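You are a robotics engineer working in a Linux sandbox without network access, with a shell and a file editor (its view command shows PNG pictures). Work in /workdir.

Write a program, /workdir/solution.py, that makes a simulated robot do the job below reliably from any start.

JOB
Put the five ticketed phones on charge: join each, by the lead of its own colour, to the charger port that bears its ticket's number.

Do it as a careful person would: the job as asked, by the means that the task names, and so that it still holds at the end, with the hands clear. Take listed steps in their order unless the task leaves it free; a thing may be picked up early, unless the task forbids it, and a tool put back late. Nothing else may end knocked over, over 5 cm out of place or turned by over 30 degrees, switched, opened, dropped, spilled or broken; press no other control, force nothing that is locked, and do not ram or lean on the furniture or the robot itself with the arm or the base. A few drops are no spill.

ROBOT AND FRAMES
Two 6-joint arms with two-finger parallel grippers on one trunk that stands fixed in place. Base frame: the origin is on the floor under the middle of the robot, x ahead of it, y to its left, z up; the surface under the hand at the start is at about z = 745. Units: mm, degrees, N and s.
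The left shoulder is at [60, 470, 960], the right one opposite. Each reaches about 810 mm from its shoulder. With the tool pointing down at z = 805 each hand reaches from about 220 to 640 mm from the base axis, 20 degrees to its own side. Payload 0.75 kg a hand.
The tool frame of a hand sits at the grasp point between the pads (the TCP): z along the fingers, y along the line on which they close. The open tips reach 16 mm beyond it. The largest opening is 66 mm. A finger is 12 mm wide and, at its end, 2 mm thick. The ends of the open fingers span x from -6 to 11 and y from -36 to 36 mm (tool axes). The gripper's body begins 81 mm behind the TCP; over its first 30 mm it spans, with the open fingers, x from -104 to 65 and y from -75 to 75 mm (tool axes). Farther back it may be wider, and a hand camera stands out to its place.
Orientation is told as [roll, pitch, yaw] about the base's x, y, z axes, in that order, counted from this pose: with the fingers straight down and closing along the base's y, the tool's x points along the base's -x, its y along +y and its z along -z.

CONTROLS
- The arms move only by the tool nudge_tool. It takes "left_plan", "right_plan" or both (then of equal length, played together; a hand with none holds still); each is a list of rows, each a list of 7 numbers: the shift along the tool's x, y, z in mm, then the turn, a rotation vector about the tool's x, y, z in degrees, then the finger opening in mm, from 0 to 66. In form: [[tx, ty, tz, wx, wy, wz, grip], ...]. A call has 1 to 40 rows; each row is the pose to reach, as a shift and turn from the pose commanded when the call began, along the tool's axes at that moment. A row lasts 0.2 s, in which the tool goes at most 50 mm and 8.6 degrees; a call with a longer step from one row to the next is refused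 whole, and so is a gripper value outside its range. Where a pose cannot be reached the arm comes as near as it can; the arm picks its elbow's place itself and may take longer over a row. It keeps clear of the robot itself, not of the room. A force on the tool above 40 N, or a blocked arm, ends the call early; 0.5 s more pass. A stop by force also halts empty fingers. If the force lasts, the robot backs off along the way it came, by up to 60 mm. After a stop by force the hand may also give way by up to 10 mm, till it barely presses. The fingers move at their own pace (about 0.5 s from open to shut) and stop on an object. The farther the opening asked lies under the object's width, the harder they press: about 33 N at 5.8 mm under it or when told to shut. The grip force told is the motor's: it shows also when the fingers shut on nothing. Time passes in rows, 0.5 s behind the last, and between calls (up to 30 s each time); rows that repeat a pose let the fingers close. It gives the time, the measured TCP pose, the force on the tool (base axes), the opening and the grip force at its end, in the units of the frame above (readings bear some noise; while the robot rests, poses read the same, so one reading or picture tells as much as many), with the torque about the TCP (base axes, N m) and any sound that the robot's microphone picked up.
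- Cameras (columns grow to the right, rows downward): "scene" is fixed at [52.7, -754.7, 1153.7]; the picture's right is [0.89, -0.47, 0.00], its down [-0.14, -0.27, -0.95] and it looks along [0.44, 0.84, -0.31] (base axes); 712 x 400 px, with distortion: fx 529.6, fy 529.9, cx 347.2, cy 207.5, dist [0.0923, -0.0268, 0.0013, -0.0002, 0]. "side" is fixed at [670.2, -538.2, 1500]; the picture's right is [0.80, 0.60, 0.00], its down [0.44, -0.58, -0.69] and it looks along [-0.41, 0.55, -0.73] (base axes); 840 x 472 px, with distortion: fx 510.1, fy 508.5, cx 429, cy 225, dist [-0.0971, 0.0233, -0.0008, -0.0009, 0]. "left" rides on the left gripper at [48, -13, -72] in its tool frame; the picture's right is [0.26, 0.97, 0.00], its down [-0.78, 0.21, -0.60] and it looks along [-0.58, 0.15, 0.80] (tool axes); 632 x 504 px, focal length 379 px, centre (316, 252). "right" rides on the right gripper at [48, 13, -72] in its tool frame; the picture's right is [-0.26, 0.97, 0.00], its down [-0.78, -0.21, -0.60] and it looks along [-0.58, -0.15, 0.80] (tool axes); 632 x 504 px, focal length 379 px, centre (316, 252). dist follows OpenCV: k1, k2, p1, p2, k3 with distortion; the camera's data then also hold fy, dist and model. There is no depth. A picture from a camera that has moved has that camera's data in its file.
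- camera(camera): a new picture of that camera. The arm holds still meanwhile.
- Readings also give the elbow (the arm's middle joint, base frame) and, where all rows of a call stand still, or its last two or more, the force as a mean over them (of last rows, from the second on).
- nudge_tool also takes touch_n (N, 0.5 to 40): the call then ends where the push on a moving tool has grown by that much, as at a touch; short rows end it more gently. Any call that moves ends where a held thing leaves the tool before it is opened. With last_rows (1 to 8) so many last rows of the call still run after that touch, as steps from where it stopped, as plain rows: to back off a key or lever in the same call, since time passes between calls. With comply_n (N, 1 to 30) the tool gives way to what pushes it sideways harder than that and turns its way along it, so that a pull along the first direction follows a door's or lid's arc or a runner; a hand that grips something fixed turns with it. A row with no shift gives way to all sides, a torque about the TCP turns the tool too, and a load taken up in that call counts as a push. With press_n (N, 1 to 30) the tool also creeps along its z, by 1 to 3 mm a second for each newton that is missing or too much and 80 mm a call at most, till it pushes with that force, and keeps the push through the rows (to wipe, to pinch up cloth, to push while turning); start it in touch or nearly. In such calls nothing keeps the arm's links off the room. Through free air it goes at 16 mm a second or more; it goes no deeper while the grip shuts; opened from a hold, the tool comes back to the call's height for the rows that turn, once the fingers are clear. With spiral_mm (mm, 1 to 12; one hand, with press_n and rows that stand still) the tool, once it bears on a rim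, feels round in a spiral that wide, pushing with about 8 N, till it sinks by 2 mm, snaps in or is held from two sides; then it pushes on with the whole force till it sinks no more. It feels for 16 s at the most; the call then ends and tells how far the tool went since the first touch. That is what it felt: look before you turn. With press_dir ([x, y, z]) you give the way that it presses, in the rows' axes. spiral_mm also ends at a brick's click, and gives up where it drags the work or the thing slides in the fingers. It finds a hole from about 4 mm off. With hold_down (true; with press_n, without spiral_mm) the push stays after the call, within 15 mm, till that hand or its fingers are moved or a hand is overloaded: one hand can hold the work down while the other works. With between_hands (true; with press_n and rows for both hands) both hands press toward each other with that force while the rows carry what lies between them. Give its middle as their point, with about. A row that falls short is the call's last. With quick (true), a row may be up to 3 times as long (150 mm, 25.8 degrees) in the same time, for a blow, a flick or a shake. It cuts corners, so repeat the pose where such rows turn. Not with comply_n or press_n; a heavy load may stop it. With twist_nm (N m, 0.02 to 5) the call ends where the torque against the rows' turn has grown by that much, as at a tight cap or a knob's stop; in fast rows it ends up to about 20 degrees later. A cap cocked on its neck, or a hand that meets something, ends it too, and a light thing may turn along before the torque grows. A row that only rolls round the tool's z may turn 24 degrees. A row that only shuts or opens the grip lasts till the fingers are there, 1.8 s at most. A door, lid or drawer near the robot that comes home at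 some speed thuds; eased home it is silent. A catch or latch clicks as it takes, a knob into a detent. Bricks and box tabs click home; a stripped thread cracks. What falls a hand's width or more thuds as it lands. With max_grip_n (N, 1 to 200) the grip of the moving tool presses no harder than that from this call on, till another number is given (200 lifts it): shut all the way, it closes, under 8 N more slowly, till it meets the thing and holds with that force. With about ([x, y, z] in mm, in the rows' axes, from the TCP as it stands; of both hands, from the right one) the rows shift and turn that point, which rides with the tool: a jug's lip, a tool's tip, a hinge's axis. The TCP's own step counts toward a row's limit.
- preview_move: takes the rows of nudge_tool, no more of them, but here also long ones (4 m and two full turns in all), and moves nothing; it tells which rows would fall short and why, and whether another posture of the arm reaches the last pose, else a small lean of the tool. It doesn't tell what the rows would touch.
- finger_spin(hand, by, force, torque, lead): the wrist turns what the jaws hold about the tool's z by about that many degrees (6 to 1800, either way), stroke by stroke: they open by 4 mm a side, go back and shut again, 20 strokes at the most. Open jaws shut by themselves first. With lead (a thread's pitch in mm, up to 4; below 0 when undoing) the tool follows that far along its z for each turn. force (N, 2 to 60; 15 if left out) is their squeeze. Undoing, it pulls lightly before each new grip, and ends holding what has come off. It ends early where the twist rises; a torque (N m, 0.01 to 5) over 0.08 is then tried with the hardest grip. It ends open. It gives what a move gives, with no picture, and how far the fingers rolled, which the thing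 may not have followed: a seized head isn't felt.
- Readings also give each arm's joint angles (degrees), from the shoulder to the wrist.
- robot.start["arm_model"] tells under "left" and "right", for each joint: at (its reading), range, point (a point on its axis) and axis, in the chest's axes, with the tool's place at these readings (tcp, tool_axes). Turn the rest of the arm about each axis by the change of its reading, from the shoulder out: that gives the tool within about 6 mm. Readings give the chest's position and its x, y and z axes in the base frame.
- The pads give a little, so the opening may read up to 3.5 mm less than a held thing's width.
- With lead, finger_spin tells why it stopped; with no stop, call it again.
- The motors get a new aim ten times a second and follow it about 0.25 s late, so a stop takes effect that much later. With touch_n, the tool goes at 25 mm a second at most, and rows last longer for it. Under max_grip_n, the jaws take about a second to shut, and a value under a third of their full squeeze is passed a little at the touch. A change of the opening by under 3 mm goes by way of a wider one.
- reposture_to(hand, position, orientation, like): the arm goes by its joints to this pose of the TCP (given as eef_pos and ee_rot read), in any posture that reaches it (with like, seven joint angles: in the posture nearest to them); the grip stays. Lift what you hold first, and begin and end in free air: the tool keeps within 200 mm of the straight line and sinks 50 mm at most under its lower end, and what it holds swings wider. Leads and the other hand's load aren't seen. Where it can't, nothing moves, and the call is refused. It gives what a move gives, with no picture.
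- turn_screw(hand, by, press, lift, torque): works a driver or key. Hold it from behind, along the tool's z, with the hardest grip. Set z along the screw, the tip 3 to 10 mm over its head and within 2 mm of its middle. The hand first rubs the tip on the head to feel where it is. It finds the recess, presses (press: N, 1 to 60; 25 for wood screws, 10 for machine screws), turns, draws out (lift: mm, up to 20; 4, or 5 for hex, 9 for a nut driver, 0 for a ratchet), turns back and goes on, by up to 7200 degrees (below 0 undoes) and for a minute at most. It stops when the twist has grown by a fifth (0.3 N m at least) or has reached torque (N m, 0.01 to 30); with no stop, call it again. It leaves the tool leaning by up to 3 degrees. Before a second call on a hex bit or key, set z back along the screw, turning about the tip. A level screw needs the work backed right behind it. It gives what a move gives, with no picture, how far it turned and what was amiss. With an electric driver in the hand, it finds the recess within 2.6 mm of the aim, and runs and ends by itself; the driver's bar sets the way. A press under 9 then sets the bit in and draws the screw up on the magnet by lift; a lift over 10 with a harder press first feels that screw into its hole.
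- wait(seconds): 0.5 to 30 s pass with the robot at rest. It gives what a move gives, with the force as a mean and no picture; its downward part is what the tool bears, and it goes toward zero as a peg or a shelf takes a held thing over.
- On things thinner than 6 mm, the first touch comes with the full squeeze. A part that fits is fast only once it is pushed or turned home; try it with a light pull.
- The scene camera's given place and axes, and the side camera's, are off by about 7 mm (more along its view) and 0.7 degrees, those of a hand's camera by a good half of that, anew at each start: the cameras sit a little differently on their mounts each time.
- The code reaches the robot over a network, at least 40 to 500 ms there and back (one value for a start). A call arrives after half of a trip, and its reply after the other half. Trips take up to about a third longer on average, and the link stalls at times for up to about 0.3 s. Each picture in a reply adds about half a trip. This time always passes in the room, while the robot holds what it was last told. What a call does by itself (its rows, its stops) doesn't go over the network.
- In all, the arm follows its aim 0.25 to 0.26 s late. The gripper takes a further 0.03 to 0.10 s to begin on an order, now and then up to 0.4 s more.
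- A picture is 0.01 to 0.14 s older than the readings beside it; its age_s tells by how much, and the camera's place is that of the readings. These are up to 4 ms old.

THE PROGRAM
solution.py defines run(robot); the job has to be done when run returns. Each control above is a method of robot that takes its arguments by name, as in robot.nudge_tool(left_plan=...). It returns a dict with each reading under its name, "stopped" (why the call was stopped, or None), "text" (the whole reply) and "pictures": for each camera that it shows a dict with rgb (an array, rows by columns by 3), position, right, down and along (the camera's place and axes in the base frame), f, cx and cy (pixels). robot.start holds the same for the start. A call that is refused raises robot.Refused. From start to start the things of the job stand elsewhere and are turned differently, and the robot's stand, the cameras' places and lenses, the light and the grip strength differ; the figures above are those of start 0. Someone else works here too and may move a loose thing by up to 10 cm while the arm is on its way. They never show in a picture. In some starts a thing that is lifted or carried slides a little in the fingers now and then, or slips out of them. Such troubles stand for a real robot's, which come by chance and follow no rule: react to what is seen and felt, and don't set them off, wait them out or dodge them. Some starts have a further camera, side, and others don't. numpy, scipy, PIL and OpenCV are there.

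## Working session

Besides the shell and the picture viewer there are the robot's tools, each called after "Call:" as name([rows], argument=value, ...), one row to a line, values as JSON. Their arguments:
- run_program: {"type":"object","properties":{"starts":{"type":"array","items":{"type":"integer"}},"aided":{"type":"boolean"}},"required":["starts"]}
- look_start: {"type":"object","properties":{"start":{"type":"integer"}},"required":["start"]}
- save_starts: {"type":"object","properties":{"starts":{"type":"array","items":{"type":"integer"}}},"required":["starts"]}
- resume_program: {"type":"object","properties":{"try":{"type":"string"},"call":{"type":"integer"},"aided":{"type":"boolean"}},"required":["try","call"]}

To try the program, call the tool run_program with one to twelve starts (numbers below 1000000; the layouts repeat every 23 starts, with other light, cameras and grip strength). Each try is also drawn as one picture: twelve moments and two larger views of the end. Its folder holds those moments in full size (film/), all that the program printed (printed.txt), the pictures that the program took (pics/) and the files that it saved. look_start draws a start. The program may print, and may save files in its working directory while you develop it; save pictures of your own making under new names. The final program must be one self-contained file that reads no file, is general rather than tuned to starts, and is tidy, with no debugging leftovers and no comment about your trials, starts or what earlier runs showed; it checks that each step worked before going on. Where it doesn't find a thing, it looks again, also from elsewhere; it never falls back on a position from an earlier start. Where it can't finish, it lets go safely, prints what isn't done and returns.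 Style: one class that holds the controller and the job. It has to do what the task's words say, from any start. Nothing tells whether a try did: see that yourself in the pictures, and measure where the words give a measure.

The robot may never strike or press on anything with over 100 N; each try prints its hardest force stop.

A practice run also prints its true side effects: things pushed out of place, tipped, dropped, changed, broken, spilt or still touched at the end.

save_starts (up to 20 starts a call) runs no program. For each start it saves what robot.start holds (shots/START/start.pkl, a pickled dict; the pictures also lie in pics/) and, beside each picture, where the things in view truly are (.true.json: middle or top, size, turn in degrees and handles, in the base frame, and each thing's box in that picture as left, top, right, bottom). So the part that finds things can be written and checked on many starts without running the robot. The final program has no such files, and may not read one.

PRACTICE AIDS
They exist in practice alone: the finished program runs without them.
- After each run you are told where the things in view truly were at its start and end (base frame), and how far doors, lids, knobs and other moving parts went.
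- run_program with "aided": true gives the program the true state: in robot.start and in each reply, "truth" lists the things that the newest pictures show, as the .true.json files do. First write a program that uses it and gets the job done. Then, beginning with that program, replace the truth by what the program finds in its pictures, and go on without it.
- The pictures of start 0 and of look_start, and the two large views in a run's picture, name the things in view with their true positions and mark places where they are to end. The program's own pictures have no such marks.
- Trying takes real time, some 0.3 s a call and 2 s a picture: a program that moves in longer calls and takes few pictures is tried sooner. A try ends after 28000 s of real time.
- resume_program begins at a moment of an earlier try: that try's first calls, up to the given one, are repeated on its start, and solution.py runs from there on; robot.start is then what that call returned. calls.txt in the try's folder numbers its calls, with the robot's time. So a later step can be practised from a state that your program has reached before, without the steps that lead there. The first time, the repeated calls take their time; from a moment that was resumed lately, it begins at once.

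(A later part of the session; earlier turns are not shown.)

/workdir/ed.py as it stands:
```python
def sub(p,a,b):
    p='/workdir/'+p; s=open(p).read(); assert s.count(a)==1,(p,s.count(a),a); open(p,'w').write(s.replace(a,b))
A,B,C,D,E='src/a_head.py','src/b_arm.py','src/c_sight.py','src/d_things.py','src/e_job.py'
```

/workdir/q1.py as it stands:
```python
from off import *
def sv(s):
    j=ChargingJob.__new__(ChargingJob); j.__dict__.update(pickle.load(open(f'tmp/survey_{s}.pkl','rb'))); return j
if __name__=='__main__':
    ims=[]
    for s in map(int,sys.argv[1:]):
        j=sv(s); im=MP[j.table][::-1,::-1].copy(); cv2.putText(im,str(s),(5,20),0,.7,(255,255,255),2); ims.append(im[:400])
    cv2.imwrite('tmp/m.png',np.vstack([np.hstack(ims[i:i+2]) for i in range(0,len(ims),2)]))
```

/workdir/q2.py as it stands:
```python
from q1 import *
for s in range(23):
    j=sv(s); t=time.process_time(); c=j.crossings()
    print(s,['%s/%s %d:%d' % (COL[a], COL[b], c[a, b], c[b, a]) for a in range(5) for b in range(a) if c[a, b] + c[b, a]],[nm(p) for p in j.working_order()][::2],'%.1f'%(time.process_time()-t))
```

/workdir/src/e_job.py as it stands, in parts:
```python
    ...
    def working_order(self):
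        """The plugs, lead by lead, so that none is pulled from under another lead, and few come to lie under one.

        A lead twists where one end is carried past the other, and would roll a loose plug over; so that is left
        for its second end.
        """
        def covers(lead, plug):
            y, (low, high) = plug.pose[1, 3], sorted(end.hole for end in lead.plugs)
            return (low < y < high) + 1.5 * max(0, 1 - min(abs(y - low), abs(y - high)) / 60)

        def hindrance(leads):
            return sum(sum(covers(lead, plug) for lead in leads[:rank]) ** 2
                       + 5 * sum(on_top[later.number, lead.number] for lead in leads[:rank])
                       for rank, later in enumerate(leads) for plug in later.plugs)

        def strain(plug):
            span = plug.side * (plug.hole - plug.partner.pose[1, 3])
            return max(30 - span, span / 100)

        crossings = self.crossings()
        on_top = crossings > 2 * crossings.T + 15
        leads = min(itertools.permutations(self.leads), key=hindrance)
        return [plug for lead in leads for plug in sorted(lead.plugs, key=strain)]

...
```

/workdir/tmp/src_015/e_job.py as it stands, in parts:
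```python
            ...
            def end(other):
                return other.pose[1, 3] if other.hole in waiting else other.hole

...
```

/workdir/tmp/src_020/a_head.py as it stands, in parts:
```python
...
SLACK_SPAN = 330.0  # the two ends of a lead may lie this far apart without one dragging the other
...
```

View /workdir/tmp/m.png

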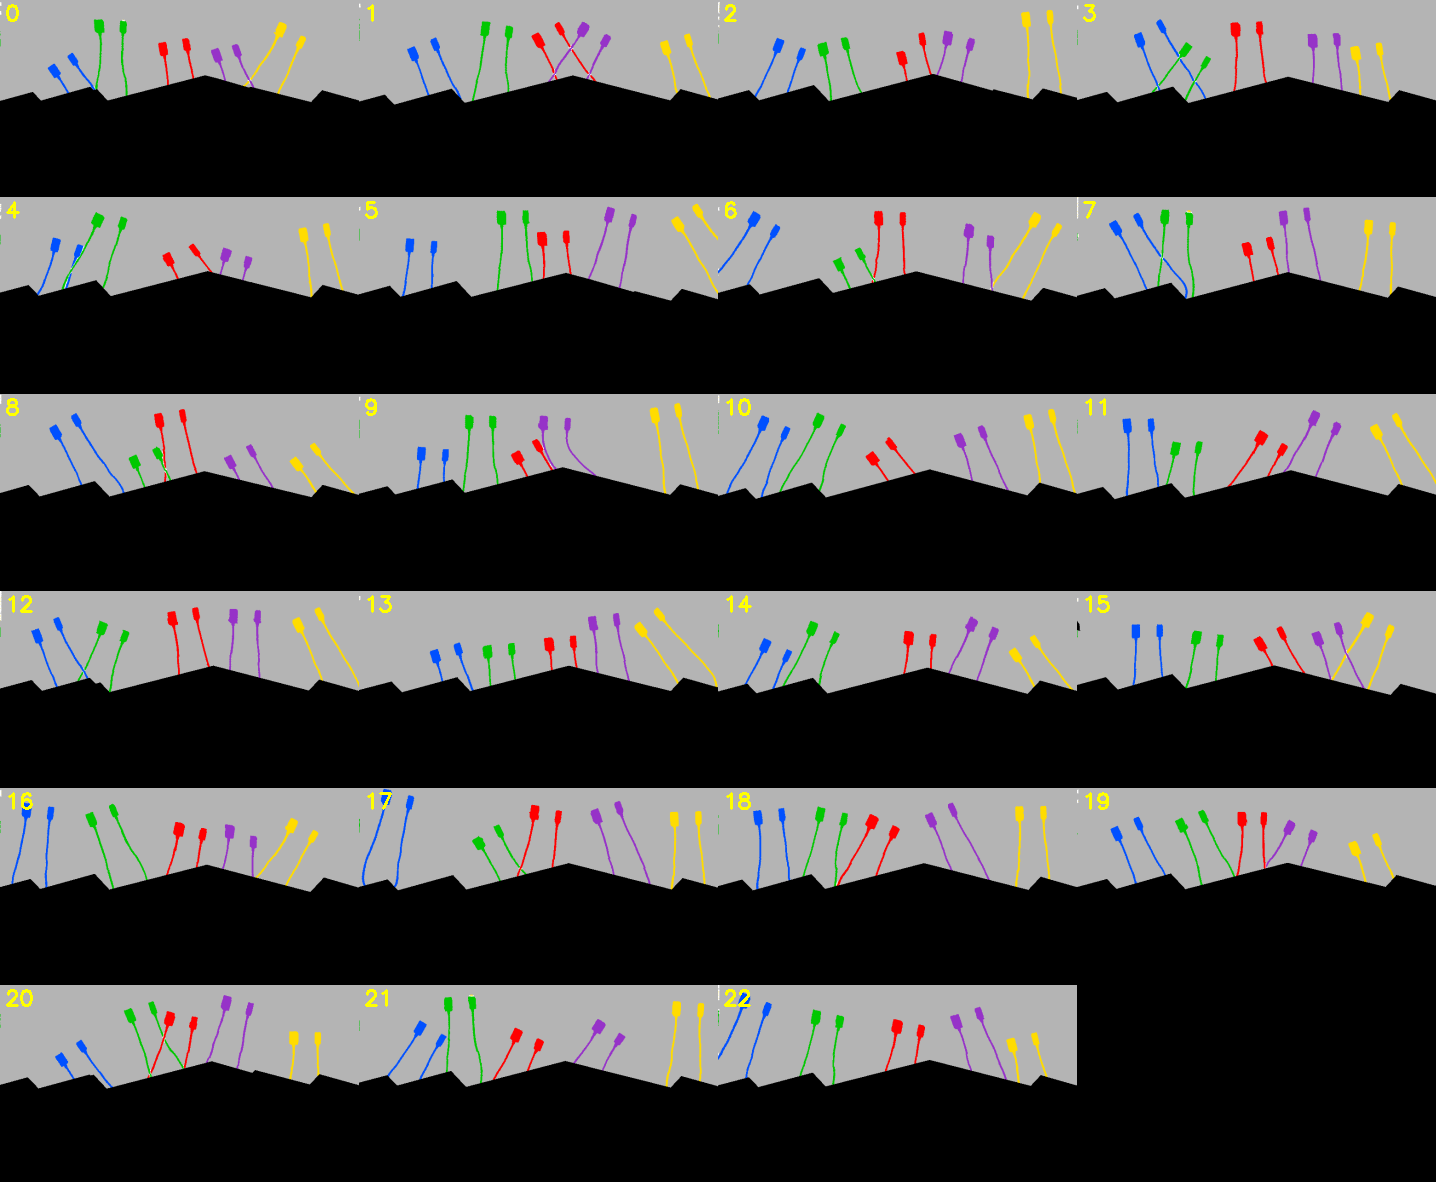

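```bash
cd /workdir && cat > e1.py <<'EOF'
from ed import *
# ---- order
sub(E,'''        A lead twists where one end is carried past the other, and would roll a loose plug over; so that is left
        for its second end.
        """
        def covers(lead, plug):
            y, (low, high) = plug.pose[1, 3], sorted(end.hole for end in lead.plugs)
            return (low < y < high) + 1.5 * max(0, 1 - min(abs(y - low), abs(y - high)) / 60)
''','''        What slack a lead has left trails toward where it came from. A lead twists where one end is carried past the
        other, and would roll a loose plug over; so that is left for its second end.
        """
        def covers(lead, plug):
            low, high = sorted(end.hole for end in lead.plugs)
            trail = 0.45 * (1 - (high - low) / SLACK_SPAN) * np.mean([end.pose[1, 3] - end.hole for end in lead.plugs])
            outside = max(low + min(trail, 0) - plug.pose[1, 3], plug.pose[1, 3] - high - max(trail, 0))
            return np.clip(1 - outside / 50, 0, 1) * (1 + (abs(trail) > 60))
''')
EOF
python e1.py; python q2.py
```

```text
0 ['yellow/purple 0:87'] ['large red', 'large purple', 'small green', 'small blue', 'large yellow'] 1.2
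1 ['red/purple 0:266'] ['large purple', 'large red', 'small green', 'small blue', 'large yellow'] 1.3
2 [] ['large red', 'small purple', 'small green', 'small blue', 'large yellow'] 1.4
3 ['blue/green 168:191'] ['small green', 'large red', 'large yellow', 'small purple', 'small blue'] 1.2
4 ['blue/green 0:19'] ['large red', 'large purple', 'small green', 'small blue', 'large yellow'] 1.1
5 [] ['small green', 'large red', 'large yellow', 'small purple', 'small blue'] 1.1
6 ['blue/green 79:0', 'yellow/purple 0:11', 'red/green 0:26'] ['small green', 'large red', 'large yellow', 'small purple', 'small blue'] 1.2
7 ['blue/green 0:197'] ['large red', 'large purple', 'small green', 'small blue', 'large yellow'] 1.2
8 ['yellow/green 2:0', 'red/green 0:36', 'red/yellow 0:8'] ['small green', 'large red', 'large yellow', 'large purple', 'small blue'] 1.2
9 [] ['large red', 'large purple', 'small green', 'small blue', 'large yellow'] 1.2
10 [] ['large red', 'small purple', 'small green', 'small blue', 'large yellow'] 1.2
11 [] ['large red', 'small purple', 'small green', 'small blue', 'large yellow'] 1.5
12 ['blue/green 39:0'] ['large red', 'small purple', 'small blue', 'small green', 'large yellow'] 1.3
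13 [] ['large red', 'small purple', 'small green', 'small blue', 'large yellow'] 1.2
14 [] ['small green', 'large red', 'small blue', 'large yellow', 'small purple'] 1.2
15 ['yellow/purple 0:219'] ['large red', 'small purple', 'small green', 'large yellow', 'small blue'] 1.2
16 [] ['large red', 'small purple', 'small green', 'small blue', 'large yellow'] 1.2
17 ['yellow/green 5:0', 'red/green 47:0'] ['large red', 'small purple', 'small green', 'small blue', 'large yellow'] 1.4
18 [] ['large red', 'large purple', 'small green', 'small blue', 'large yellow'] 1.2
19 [] ['large red', 'large purple', 'small green', 'small blue', 'large yellow'] 1.2
20 ['yellow/green 9:0', 'red/green 128:31', 'red/yellow 0:3'] ['large red', 'large purple', 'small green', 'small blue', 'large yellow'] 1.1
21 [] ['large red', 'small purple', 'small green', 'small blue', 'large yellow'] 1.2
22 ['blue/green 94:0'] ['large red', 'small purple', 'small blue', 'small green', 'large yellow'] 1.4
```

```bash
cd /workdir && cat > e1.py <<'EOF'
from ed import *
sub(E,'''            return sum(sum(covers(lead, plug) for lead in leads[:rank]) ** 2
''','''            return sum(sum(covers(lead, plug) for lead in leads[:rank]) ** 2 * (0.5 + abs(plug.hole - plug.pose[1, 3]) / 200)
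''')
EOF
python e1.py; python q2.py
```

```text
0 ['yellow/purple 0:87'] ['large red', 'large purple', 'small green', 'small blue', 'large yellow'] 1.2
1 ['red/purple 0:266'] ['large purple', 'large red', 'small green', 'large yellow', 'small blue'] 1.1
2 [] ['small green', 'large red', 'large yellow', 'small purple', 'small blue'] 1.1
3 ['blue/green 168:191'] ['small green', 'large red', 'large yellow', 'small purple', 'small blue'] 1.1
4 ['blue/green 0:19'] ['small green', 'large red', 'large yellow', 'large purple', 'small blue'] 1.1
5 [] ['large red', 'small green', 'large yellow', 'small purple', 'small blue'] 1.2
6 ['blue/green 79:0', 'yellow/purple 0:11', 'red/green 0:26'] ['small green', 'large red', 'large yellow', 'small purple', 'small blue'] 1.2
7 ['blue/green 0:197'] ['large red', 'large purple', 'small green', 'large yellow', 'small blue'] 1.2
8 ['yellow/green 2:0', 'red/green 0:36', 'red/yellow 0:8'] ['small green', 'large red', 'large yellow', 'large purple', 'small blue'] 1.1
9 [] ['large red', 'large purple', 'small green', 'small blue', 'large yellow'] 1.1
10 [] ['small green', 'large red', 'large yellow', 'small purple', 'small blue'] 1.2
11 [] ['small green', 'large red', 'large yellow', 'small purple', 'small blue'] 1.2
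12 ['blue/green 39:0'] ['large red', 'small purple', 'small blue', 'small green', 'large yellow'] 1.2
13 [] ['large red', 'small green', 'large yellow', 'small purple', 'small blue'] 1.1
14 [] ['small green', 'large red', 'small blue', 'large yellow', 'small purple'] 1.1
15 ['yellow/purple 0:219'] ['large red', 'small purple', 'small green', 'small blue', 'large yellow'] 1.1
16 [] ['small green', 'large red', 'large yellow', 'small purple', 'small blue'] 1.2
17 ['yellow/green 5:0', 'red/green 47:0'] ['large red', 'small purple', 'small green', 'small blue', 'large yellow'] 1.3
18 [] ['large red', 'large purple', 'small green', 'large yellow', 'small blue'] 1.2
19 [] ['small green', 'large red', 'large yellow', 'large purple', 'small blue'] 1.1
20 ['yellow/green 9:0', 'red/green 128:31', 'red/yellow 0:3'] ['large red', 'small green', 'large yellow', 'large purple', 'small blue'] 1.2
21 [] ['small green', 'large red', 'large yellow', 'small purple', 'small blue'] 1.1
22 ['blue/green 94:0'] ['large red', 'small purple', 'small blue', 'small green', 'large yellow'] 1.1
```

```bash
cd /workdir; ls; wc -l src/*.py dev.py xa.py; cat mk.sh; cat xa.py; cat src/a_head.py
```

```text
__pycache__
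ba0.py
ba1.py
ba2.py
base.py
bl0.py
col0.py
dev.py
e1.py
ed.py
err0.py
f0.py
f1.py
f2.py
f3.py
f4.py
f5.py
f6.py
f7.py
f8.py
fing0.py
fit0.py
fr0.py
fr1.py
fr2.py
fr3.py
fr4.py
fr5.py
g0.py
g1.py
h0.py
h1.py
h2.py
h3.py
h4.py
h5.py
h6.py
h7.py
h8.py
h9.py
k0.py
k1.py
k2.py
k3.py
k4.py
kin.py
m1.py
m2.py
mk.sh
off.py
p1.py
p2.py
p3.py
p4.py
ph.py
pics
q0.py
q1.py
q2.py
runs
s1.py
shots
solution.py
src
start0
t1.py
t2.py
t3.py
t4.py
t5.py
t6.py
t7.py
tmp
tools.py
vis.py
x1.py
x2.py
x3.py
x4.py
xa.py
xb.py
xp.py
  437 src/a_head.py
  272 src/b_arm.py
  155 src/c_sight.py
  216 src/d_things.py
  528 src/e_job.py
  110 dev.py
    6 xa.py
 1724 total
#!/bin/bash
cd /workdir && cat src/[a-y]_*.py dev.py "$1" > solution.py && python -m py_compile solution.py
def run(robot):
    Dev.limit = 1800
    try: Dev(Spy(robot)).work()
    except TimeoutError: say('TIMEOUT')
    except Exception: say(traceback.format_exc()); raise
    say('END')
"""Joins each ticketed phone, by the lead of its colour, to the charger port of its number.

Lengths are in mm. Places are told in the rack's frame: its origin lies on the table under the
middle of the charger's front, x points into the ports, y to the left and z up. A plug's frame
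lies where its nose leaves its body, with x along the nose. Poses are 4 x 4 matrices.
"""
import contextlib
import itertools
from types import SimpleNamespace

import cv2
import numpy as np
from scipy.optimize import linear_sum_assignment
from scipy.spatial.transform import Rotation

DEG = np.pi / 180

# The rack: five phone bays beside a charger with five ports.
BAYS = (-310, -220, -130, 130, 220)
PORTS = (-62, -31, 0, 31, 62)
HOLE_HEIGHT = 40.0
CHARGER = ((1, -80, 0), (108, 80, 67))
PHONE = (152, 78, 14)

# The plugs: the body's length, width and height, the nose's, the radius of the body's edges, and how far
# (degrees) a hand may be canted sideways at their holes.
PLUGS = {
    "large": SimpleNamespace(body=(25.9, 16.7, 8.75), nose=(9.0, 12.0, 4.5), rounding=1.5, cant=25),
    "small": SimpleNamespace(body=(23.8, 12.2, 7.7), nose=(6.3, 8.3, 2.5), rounding=1.25, cant=40),
}
SLEEVE, CABLE = 3.3, 2.25  # radii
GRAZING = 0.12  # a face seen at a flatter angle mirrors the room and loses its colour

# The arms: the joints that move, how far each hangs off its command, and how much of it friction swallows.
JOINTS = [0, 1, 3, 4, 5, 6]
SAG = np.array([0.0, -1.35, -0.45, -0.2, 0.0, 0.1]) * DEG
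FRICTION = np.array([0.32, 0.83, 0.5, 0, 0, 0]) * DEG
STIFFNESS = np.array([130, 265, 200, 70, 90, 10]) * 1000.0  # N mm per radian
SMALLEST_STEP = 0.02 * DEG
FINGERTIP = np.array([[9.3, 0, 16.4], [-0.4, 0, 16.4]])
TIPS = np.array([4, 0, 16])
FINGER_HULL = np.r_[FINGERTIP, FINGERTIP + (0, 2, 0), [[22.7, 30.5, -50], [-28.2, 7.6, -60]]]
GRIPPER_BODY = np.array(list(itertools.product((-104, 65), (-75, 75), (-81, -111))))
WRIST, REACH = np.array([0, 0, -200, 1.0]), 588.0  # the wrist in the tool's frame, and how far it gets from the shoulder
PAD_GIVE = 0.7
ELBOW, WRIST_BEND, LEAST_BEND = 2, 4, 25 * DEG  # two of the joints, and how far the elbow stays bent
# How far the joints keep from their limits: in a plan, in a plan to plug in, and on the way.
AMPLE, SCANT, BARE = 3 * DEG, 1.5 * DEG, 0.3 * DEG

# What is estimated for each arm, and how far each part may lie off at first.
OFFSETS, MOUNT, RACK, SLACK = slice(0, 6), slice(6, 12), slice(12, 16), slice(16, 22)
SLACK_SPREAD = np.array([0.25 * DEG] * 3 + [0.8] * 3)
FIRST_SPREAD = np.r_[[2.5 * DEG] * 6, [0.3 * DEG] * 3, [3.5] * 3, 25, 90, 5, 1.5 * DEG, SLACK_SPREAD]

# Picture channels in which edges are sought, and the classes of a picture's pixels.
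LOW, HIGH, WARMTH, CHROMA, TINT = range(5)
DARK, GREY, WOOD, PAINT, OTHER = range(5)
DIMNESS = 0.2  # added to a pixel's brightness before its chroma is divided by it, so that grain is not taken for colour

# The map of the table has one cell per mm; a cell holds the number of a lead or one of these.
MAP_CORNER, MAP_SHAPE = np.array([-430, -470]), (428, 940)
SEAM, FREE, UNSEEN = 5, 6, 7  # a seam is where the colours of two leads run together
LAYERS = (4, 11, 18, 26, 34, 42, 50)  # the heights at which plugs are sought

TRAVEL_HEIGHT, NEAR_LOOK, WIDE_LOOK = 105.0, 125.0, 230.0
OVER_CABLES = 57.0  # no cable hangs as high as this
ROOM = (-225, -35)  # the strip of the table, between the robot and the rack, in which the hands work freely
SLACK_SPAN = 330.0  # the two ends of a lead may lie this far apart without one dragging the other
MEETING = (380, 0, 890)  # where, in the base frame, a plug goes from hand to hand
FRONT_LEAN, REAR_LEAN = 12, -33  # how a hand leans (degrees) that holds a plug by its front, and by its rear
TURNS, TURNS_IN_A_ROW = 80, 10

# How a plug may have shifted in the fingers: pitch (degrees), along and up.
HELD_GUESSES = ((0, 0, 0), (0, -5, 0), (0, 5, 0), (0, 0, -4), (-15, 0, 0), (15, 0, 0), (0, 0, 4), (-35, 0, 0), (35, 0, 0),
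                (-15, -6, -4), (15, -6, -4))

# Where a nose is tried in turn, to the left of its hole's middle and above it.
FEELING = ((0, 0), (0, 0), (0, -0.8), (0, 0.8), (0.8, 0), (-0.8, 0))
ENTERED = 2.8  # a nose that has got this deep is in its hole
PUSH_FEELING, PUSH_HOME = 9.0, 24.0  # newtons


def frame(turn=(0, 0, 0), shift=(0, 0, 0)):
    """The pose of a rotation vector (radians) and a shift."""
    pose = np.eye(4)
    pose[:3, :3] = cv2.Rodrigues(np.array(turn, float))[0]
    pose[:3, 3] = shift
    return pose


def twist(pose):
    """A pose's rotation vector and shift, in one row."""
    return np.r_[Rotation.from_matrix(pose[:3, :3]).as_rotvec(), pose[:3, 3]]


def nudged(pose, change):
    return pose @ frame(change[:3], change[3:])


def shifted(pose, shift):
    return frame(shift=shift) @ pose


def raised(pose):
    return shifted(pose, (0, 0, max(0, TRAVEL_HEIGHT - pose[2, 3])))


def inverse(pose):
    return np.linalg.inv(pose)


def carry(pose, points):
    return np.asarray(points, float) @ pose[:3, :3].T + pose[:3, 3]


def hand_pose(place, roll=0.0, pitch=0.0, yaw=0.0):
    """A tool pose, with the angles (degrees) counted from the fingers pointing straight down."""
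    pose = frame(shift=place)
    pose[:3, :3] = Rotation.from_euler("xyz", [roll, pitch, yaw], degrees=True).as_matrix() * [-1, 1, -1]
    return pose


def heading(pose):
    return np.arctan2(pose[1, 0], pose[0, 0])


def angles_of(pose):
    return Rotation.from_matrix(pose[:3, :3]).as_euler("xyz", degrees=True)


def level(pose):
    return frame((0, 0, heading(pose)), pose[:3, 3])


def level_poses(x, y, yaw):
    """Poses on the table, from arrays of their places and headings (degrees)."""
    poses = np.tile(np.eye(4), (len(x), 1, 1))
    poses[:, :3, :3], poses[:, :2, 3] = Rotation.from_euler("z", yaw[:, None], degrees=True).as_matrix(), np.c_[x, y]
    return poses


def unit(vectors):
    return vectors / (np.linalg.norm(vectors, axis=-1, keepdims=True) + 1e-9)


def grid(*axes):
    return np.array(list(itertools.product(*axes)), float)


def project(view, camera, points):
    local = (points - camera[:3, 3]) @ camera[:3, :3]
    return local[..., :2] / np.maximum(local[..., 2:], 1.0) * view.focal + view.centre


def sample(image, pixels, outside=0):
    """The image's values at a two-dimensional array of pixels."""
    way = cv2.INTER_NEAREST if image.dtype == np.uint8 else cv2.INTER_LINEAR
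    return cv2.remap(image, np.clip(pixels, -9, 9999).astype(np.float32), None, way, borderValue=outside)


def corners(ends, width, height):
    """The corners of a box that lies along the x axis."""
    return np.array(list(itertools.product(ends, (-width / 2, width / 2), (-height / 2, height / 2))))


def fill(image, view, camera, points, value):
    """Paints the pixels that the hull of some points takes up."""
    if ((points - camera[:3, 3]) @ camera[:3, 2]).min() > 15:
        cv2.fillConvexPoly(image, cv2.convexHull(np.int32(np.round(project(view, camera, points)))), value)
    return image


def blocked(eye, points, low, high):
    """Which points a box hides from the eye."""
    rays = points - eye
    rays[np.abs(rays) < 1e-6] = 1e-6
    near, far = (np.array(low) - eye) / rays, (np.array(high) - eye) / rays
    enter, leave = np.minimum(near, far).max(1), np.maximum(near, far).min(1)
    return (enter < leave) & (enter < 0.999) & (leave > 0)


def slope(function, at, steps):
    """A function's value and its derivatives."""
    value = function(at)
    return value, np.array([(function(at + step) - value) / step.sum() for step in np.diag(steps)]).T


def edges_of(segments):
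    """Points along straight edges.

    A segment is: its two ends, the side on which the channel's value is higher, the normal of the
    face that must be in sight, the channel, the number of points and the radius of its rounding.
    """
    rows = []
    for start, end, higher, face, channel, count, radius in segments:
        start, span = np.array(start, float), np.subtract(end, start)
        rows += [(start + span * (k + 0.5) / count, unit(span), higher, face, channel, radius) for k in range(count)]
    names = ("point", "tangent", "higher", "face", "channel", "radius")
    return SimpleNamespace(**{name: np.array(column) for name, column in zip(names, zip(*rows))})


def rack_edges(eye, taken):
    """The rack's sharp edges as seen from the eye, without the holes in which a plug sits."""
    front, up, segments = (-1, 0, 0), (0, 0, 1), []

    def rectangle(middle, first, second, face, sign, channel, counts):
        middle, first, second = np.array([middle, first, second], float)
        for (along, across), count in zip(((first, second), (second, first)), counts):
            for side in (middle - across, middle + across):
                higher = sign * unit(side - middle)
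                segments.append((side - 0.7 * along, side + 0.7 * along, higher, face, channel, count, 0))

    def closely(y):
        return (8, 6) if np.linalg.norm(eye - (0, y, HOLE_HEIGHT)) < 160 else (4, 2)

    for y in set(PORTS) - taken:
        rectangle((0, y, HOLE_HEIGHT), (0, 6.74, 0), (0, 0, 2.94), front, 1, LOW, closely(y))
    for y in set(BAYS) - taken:
        rectangle((0, y, HOLE_HEIGHT), (0, 4.64, 0), (0, 0, 1.64), front, 1, HIGH, closely(y))
    for y in BAYS:
        rectangle((41.4, y, 47), (0, 21.22, 0), (23.33, 0, 0), up, -1, LOW, (5, 5))
    for y, side in itertools.product(BAYS, (-1, 1)):
        segments.append(((4.16, y + side * 10, 36.97), (4.16, y + side * 30, 36.97), (1, 0, 1), front, CHROMA, 4, 2.9))
        if y + side * 90 in BAYS:
            gap = y + side * 42.32
            segments.append(((4.54, gap, 17), (4.54, gap, 31), (0, -side, 0), front, HIGH, 3, 0))
    for side in (-1, 1):
        if eye[1] * side < 78:
            y = side * 79.93
            segments.append(((3.2, y, 19), (3.2, y, 45), (0, -side, 0), front, LOW, 5, 3.1))
            segments.append(((10, y, 66.85), (100, y, 66.85), (0, -side, 0), up, LOW, 6, 3.1))
    segments.append(((3.06, -76, 15.7), (3.06, 76, 15.7), (1, 0, 1), front, LOW, 16, 3.1))
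    segments.append(((106.9, -76, 66.85), (106.9, 76, 66.85), (-1, 0, -1), up, LOW, 8, 3.1))
    segments.append(((0.67, -350, 0.48), (0.67, 260, 0.48), (1, 0, 1), front, WARMTH, 60, 0))
    edges = edges_of(segments)
    edges.shown = (np.sum(unit(eye - edges.point) * edges.face, 1) > 0.15) & ~blocked(eye, edges.point, *CHARGER)
    return edges


def rack_patches():
    """Points on the rack's faces, and the class of colour that each shows."""
    patches = []
    for y in BAYS:
        patches += [(x, y + side, 47, PAINT) for x in (8, 75, 95) for side in (-25, 0, 25)]
        patches += [(x, y + side, 47, PAINT) for x in (22, 40, 58) for side in (-29, 29)]
        patches += [(x, y + side, 47, GREY) for x in (22, 40, 58) for side in (-17, 17)]
        for z, kind in ((40, PAINT), (27, WOOD), (15, WOOD)):
            patches += [(0, y + side, z, kind) for side in (-25, -12, 12, 25)]
    for y in np.linspace(-77, 77, 11):
        patches += [(1, y, 18, GREY), (1, y, 29, GREY), (100, y, 68, GREY), (45, y, 68, GREY)]
    for y in PORTS:
        patches += [(0, y + side, 40, DARK if abs(side) < 5 else GREY) for side in (-11, -4, 0, 4, 11)]
    for y in np.linspace(-340, 250, 40):
        patches += [(-1, y, 5, WOOD), (-7, y, 0, GREY)]
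    patches = np.array(patches)
    return patches[:, :3], patches[:, 3].astype(int)


def finger_edges(width):
    """The outline of the open fingers, in the tool's frame."""
    segments = []
    for side in (-1, 1):
        for start, end, higher, count in (((7.8, 0.03, 16.49), (1.2, -0.1, 16.2), (0, -1, 0.3), 8),
                                          ((-2.72, 0.54, 10), (-17.28, 4.59, -30), (-1, -1, 0), 16),
                                          ((10.15, 3.89, 12), (15.05, 14.35, -12.3), (1, 0.3, 0.8), 16)):
            start, end = np.add([start, end], (0, width / 2, 0)) * (1, side, 1)
            segments.append((start, end, np.multiply(higher, (1, side, 1)), (0, 0, 0), HIGH, count, 0))
    edges = edges_of(segments)
    edges.shown = np.ones(len(edges.point), bool)
    return edges


def plug_edges(eye, size, in_hand=None, opening=0):
    """The outline of a plug's coloured body as seen from the eye, in the plug's frame."""
    length, nose = size.body[0], np.array(size.nose)
    middle, half = np.array([-length / 2, 0, 0]), np.array(size.body) / 2 - size.rounding
    segments = []
    for along, first, second in ((0, 1, 2), (1, 2, 0), (2, 0, 1)):
        span = np.eye(3)[along] * half[along]
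        for signs in itertools.product((-1, 1), repeat=2):
            out = np.zeros(3)
            out[[first, second]] = signs
            corner = middle + out * half
            facing = unit(eye - corner) * out - GRAZING
            if facing[first] * facing[second] < 0:
                segments.append((corner - span, corner + span, -out, out, TINT, int(half[along] * 1.2), size.rounding))
    edges = edges_of(segments)
    rim = edges.point + unit(edges.face) * size.rounding
    edges.shown = ~blocked(eye, rim, nose * (0, -0.55, -0.55), nose * (1, 0.55, 0.55))
    beyond = rim + unit(rim - eye) * 30
    edges.shown &= ~blocked(eye, beyond, (-length - 30, -SLEEVE, -SLEEVE), (-length, SLEEVE, SLEEVE))
    if in_hand is not None:
        for side in (-1, 1):
            inner, outer = side * (opening / 2 + 0.1), side * 30
            edges.shown &= ~blocked(carry(in_hand, eye), carry(in_hand, rim), (-6, inner, -60), (12, outer, 17))
    return edges


def half_span(size, directions):
    """Half the thickness of a plug's body in directions that lie across it."""
    return np.abs(directions[..., 1:]) @ (np.array(size.body[1:]) / 2 - size.rounding) + size.rounding


def plug_stencil(size, rays):
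    """Points round a plug's middle, just inside and outside its outline as seen along each ray, and their weights.

    A row tells a point by its place along the plug, the end that it goes with, and its place across the plug, in
    half widths and in mm. The weight is above zero where the lead's colour should show.
    """
    end = size.body[0] / 2
    along = np.linspace(2 - end, end - 2, 7)
    groups = (([(x, 0, side, -1.3 * side) for x in along for side in (-1, 1)], 0.2),
              ([(side * (end - 1.8), side, y, 0) for y in (-0.75, -0.25, 0.25, 0.75) for side in (-1, 1)], 0.12),
              ([(x, 0, 0, 0) for x in along], 0.1),
              ([(x, 0, side, 1.8 * side) for x in along for side in (-1, 1)], -0.2),
              ([(end + x, 1, 0, y) for x in (1.8, 4, 7) for y in (-3, -1, 1, 3)], -0.18),
              ([(-end - x, -1, 0, side * 5.5) for x in (2, 5) for side in (-1, 1)], -0.08),
              ([(-end - x, -1, 0, 0) for x in (2, 4, 7, 10)], 0.12))
    x, ends, sides, y, weights = np.array([(*row, weight / len(group)) for group, weight in groups for row in group]).T
    across = unit(np.cross(rays, (1, 0, 0)))
    slant = np.minimum(np.abs(rays[:, 0]) / np.hypot(rays[:, 1], rays[:, 2]), 1.5)
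    overhang = (half_span(size, np.cross(across, (1, 0, 0))) - 0.5) * slant
    points = (y + np.outer(half_span(size, across), sides))[..., None] * across[:, None]
    points[..., 0] = x + np.outer(overhang, ends)
    return points, weights


def layer(view, height, cell=1):
    """What a picture shows of the loose leads, drawn as a map at some height."""
    to_table = np.array([[0, cell, MAP_CORNER[0]], [cell, 0, MAP_CORNER[1]], [0, 0, height], [0, 0, 1]])
    to_pixels = np.array([[view.focal, 0, view.centre[0], 0], [0, view.focal, view.centre[1], 0], [0, 0, 1, 0]])
    return cv2.warpPerspective(view.loose, to_pixels @ inverse(view.camera) @ to_table,
                               (MAP_SHAPE[1] // cell, MAP_SHAPE[0] // cell),
                               flags=cv2.INTER_NEAREST | cv2.WARP_INVERSE_MAP, borderValue=UNSEEN)


def cells(points):
    """Points on the table as pixels of its map."""
    return (np.asarray(points)[..., :2] - MAP_CORNER)[..., ::-1]


def middle_of(plug_pose):
    return carry(plug_pose, (-12, 0, 0))


def apart(plug_pose, other):
    return np.hypot(*(middle_of(plug_pose) - middle_of(other))[:2])


def same_place(plug_pose, other):
    return apart(plug_pose, other) < 8 and plug_pose[:3, 0] @ other[:3, 0] > 0.95


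def resting_height(size, turns):
    """The height of a plug's middle when it lies on the table, turned in these ways."""
    return half_span(size, turns[..., 2, :]) + 10 * np.abs(turns[..., 2, 0])


def footing(plug):
    """A level frame in which to grip a loose plug, and the plug's width and height in it."""
    pose = frame((0, 0, heading(plug.pose)), middle_of(plug.pose)) @ frame(shift=(12, 0, 0))
    width, height = 2 * half_span(plug.size, pose[:3, 1:3].T @ plug.pose[:3, :3])
    pose[2, 3] = max(height / 2, pose[2, 3] - 2)
    return pose, width, height


def cant_of(grip):
    """How far (degrees) a tool pose, given in a plug's frame, is canted about the plug's axis."""
    return (np.arctan2(grip[2, 1], grip[1, 1]) / DEG + 90) % 180 - 90


def roll_of(grip):
    """From which side (radians about the plug's axis, from above) a tool pose, given in a plug's frame, comes."""
    return np.arctan2(grip[1, 2], -grip[2, 2])


def covered_by(grip):
    """From where to where along a plug the ends of the fingers cover it."""
    along = carry(grip, np.linspace(FINGERTIP, FINGER_HULL[4:], 5)[:2].reshape(-1, 3))[:, 0]
    return along.min(), along.max()


def second_grip(plug, at_front):
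    """How a second hand can take a held plug, clear of the first; or None.

    It takes the front across the plug's thickness, or the rear across its width, as is needed to plug it in.
    """
    (_, width, height), (rear, front) = plug.size.body, covered_by(inverse(plug.in_hand))
    grip = frame((90 * DEG, 0, 0)) @ grip_on(width, FRONT_LEAN, 1) if at_front else grip_on(height + 1, REAR_LEAN, 18)
    gap = covered_by(grip)[0] - front if at_front else rear - covered_by(grip)[1]
    return shifted(grip, (np.clip(5 - gap, -2.5, 2.5) * (1 if at_front else -1), 0, 0)) if gap > -1 else None


def fit_to_plug_in(plug):
    """Whether a held plug sits in the fingers so that the hand can take it into its hole."""
    grip = inverse(plug.in_hand)
    return 0.15 < grip[0, 2] < 0.8 and abs(cant_of(grip)) < plug.size.cant and carry(grip, FINGERTIP)[:, 0].max() < -2


def laying_poses(plug, opening):
    """Tool poses, in the frame of a spot on the table, in which a held plug is laid down; the flattest come first."""
    cant = cant_of(inverse(plug.in_hand))
    upright = frame((-cant * DEG, 0, 0)) @ inverse(plug.in_hand)
    lean = np.arctan2(upright[0, 2], -upright[2, 2]) / DEG
    upright = frame((0, (lean - np.clip(lean, -30, 40)) * DEG, 0)) @ upright
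    cants = [np.clip(cant, -most, most) for most in (40, 20, 0)]
    if abs(cant) > 75:
        cants.insert(plug.turns % 2, -cants[0])
    for cant in cants:
        grip = frame((cant * DEG, 0, 0)) @ upright
        body = carry(grip @ plug.in_hand, corners((-plug.size.body[0], 0), *plug.size.body[1:]))
        yield shifted(grip, (0, 0, -min(body[:, 2].min() - 0.5, carry(grip, finger_points(opening))[:, 2].min() - 1.5)))


def nose_tip(plug):
    """The tip of a held plug's nose, in the tool's frame."""
    return carry(plug.in_hand, (plug.size.nose[0], 0, 0))


def seat_of(plug, gap=None):
    """A plug's pose in its hole, or with the tip of its nose that far before it."""
    return frame(shift=(0 if gap is None else -gap - plug.size.nose[0], plug.hole, HOLE_HEIGHT))


def grip_on(height, lean, behind, reverse=False):
    """The tool's pose in the frame of a lying thing of that height, with the pads that far behind its origin."""
    pose = hand_pose((0, 0, 0), pitch=lean, yaw=180 * reverse)
    pose[2, 3] = min(2.0, height - 4) - height / 2 - carry(pose, FINGERTIP)[:, 2].min()
    pad = carry(pose, (4, 0, 0))
    pose[0, 3] = -behind - pad[0] - pose[0, 2] * (1.5 - pad[2]) / pose[2, 2]
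    return pose


def finger_points(opening):
    """Points along the edges of both fingers, in the tool's frame."""
    edges = np.linspace(FINGER_HULL[:4], FINGER_HULL[[4, 5, 4, 5]], 8).reshape(-1, 3) + (0, opening / 2, 0)
    return np.r_[edges, edges * (1, -1, 1)]
```

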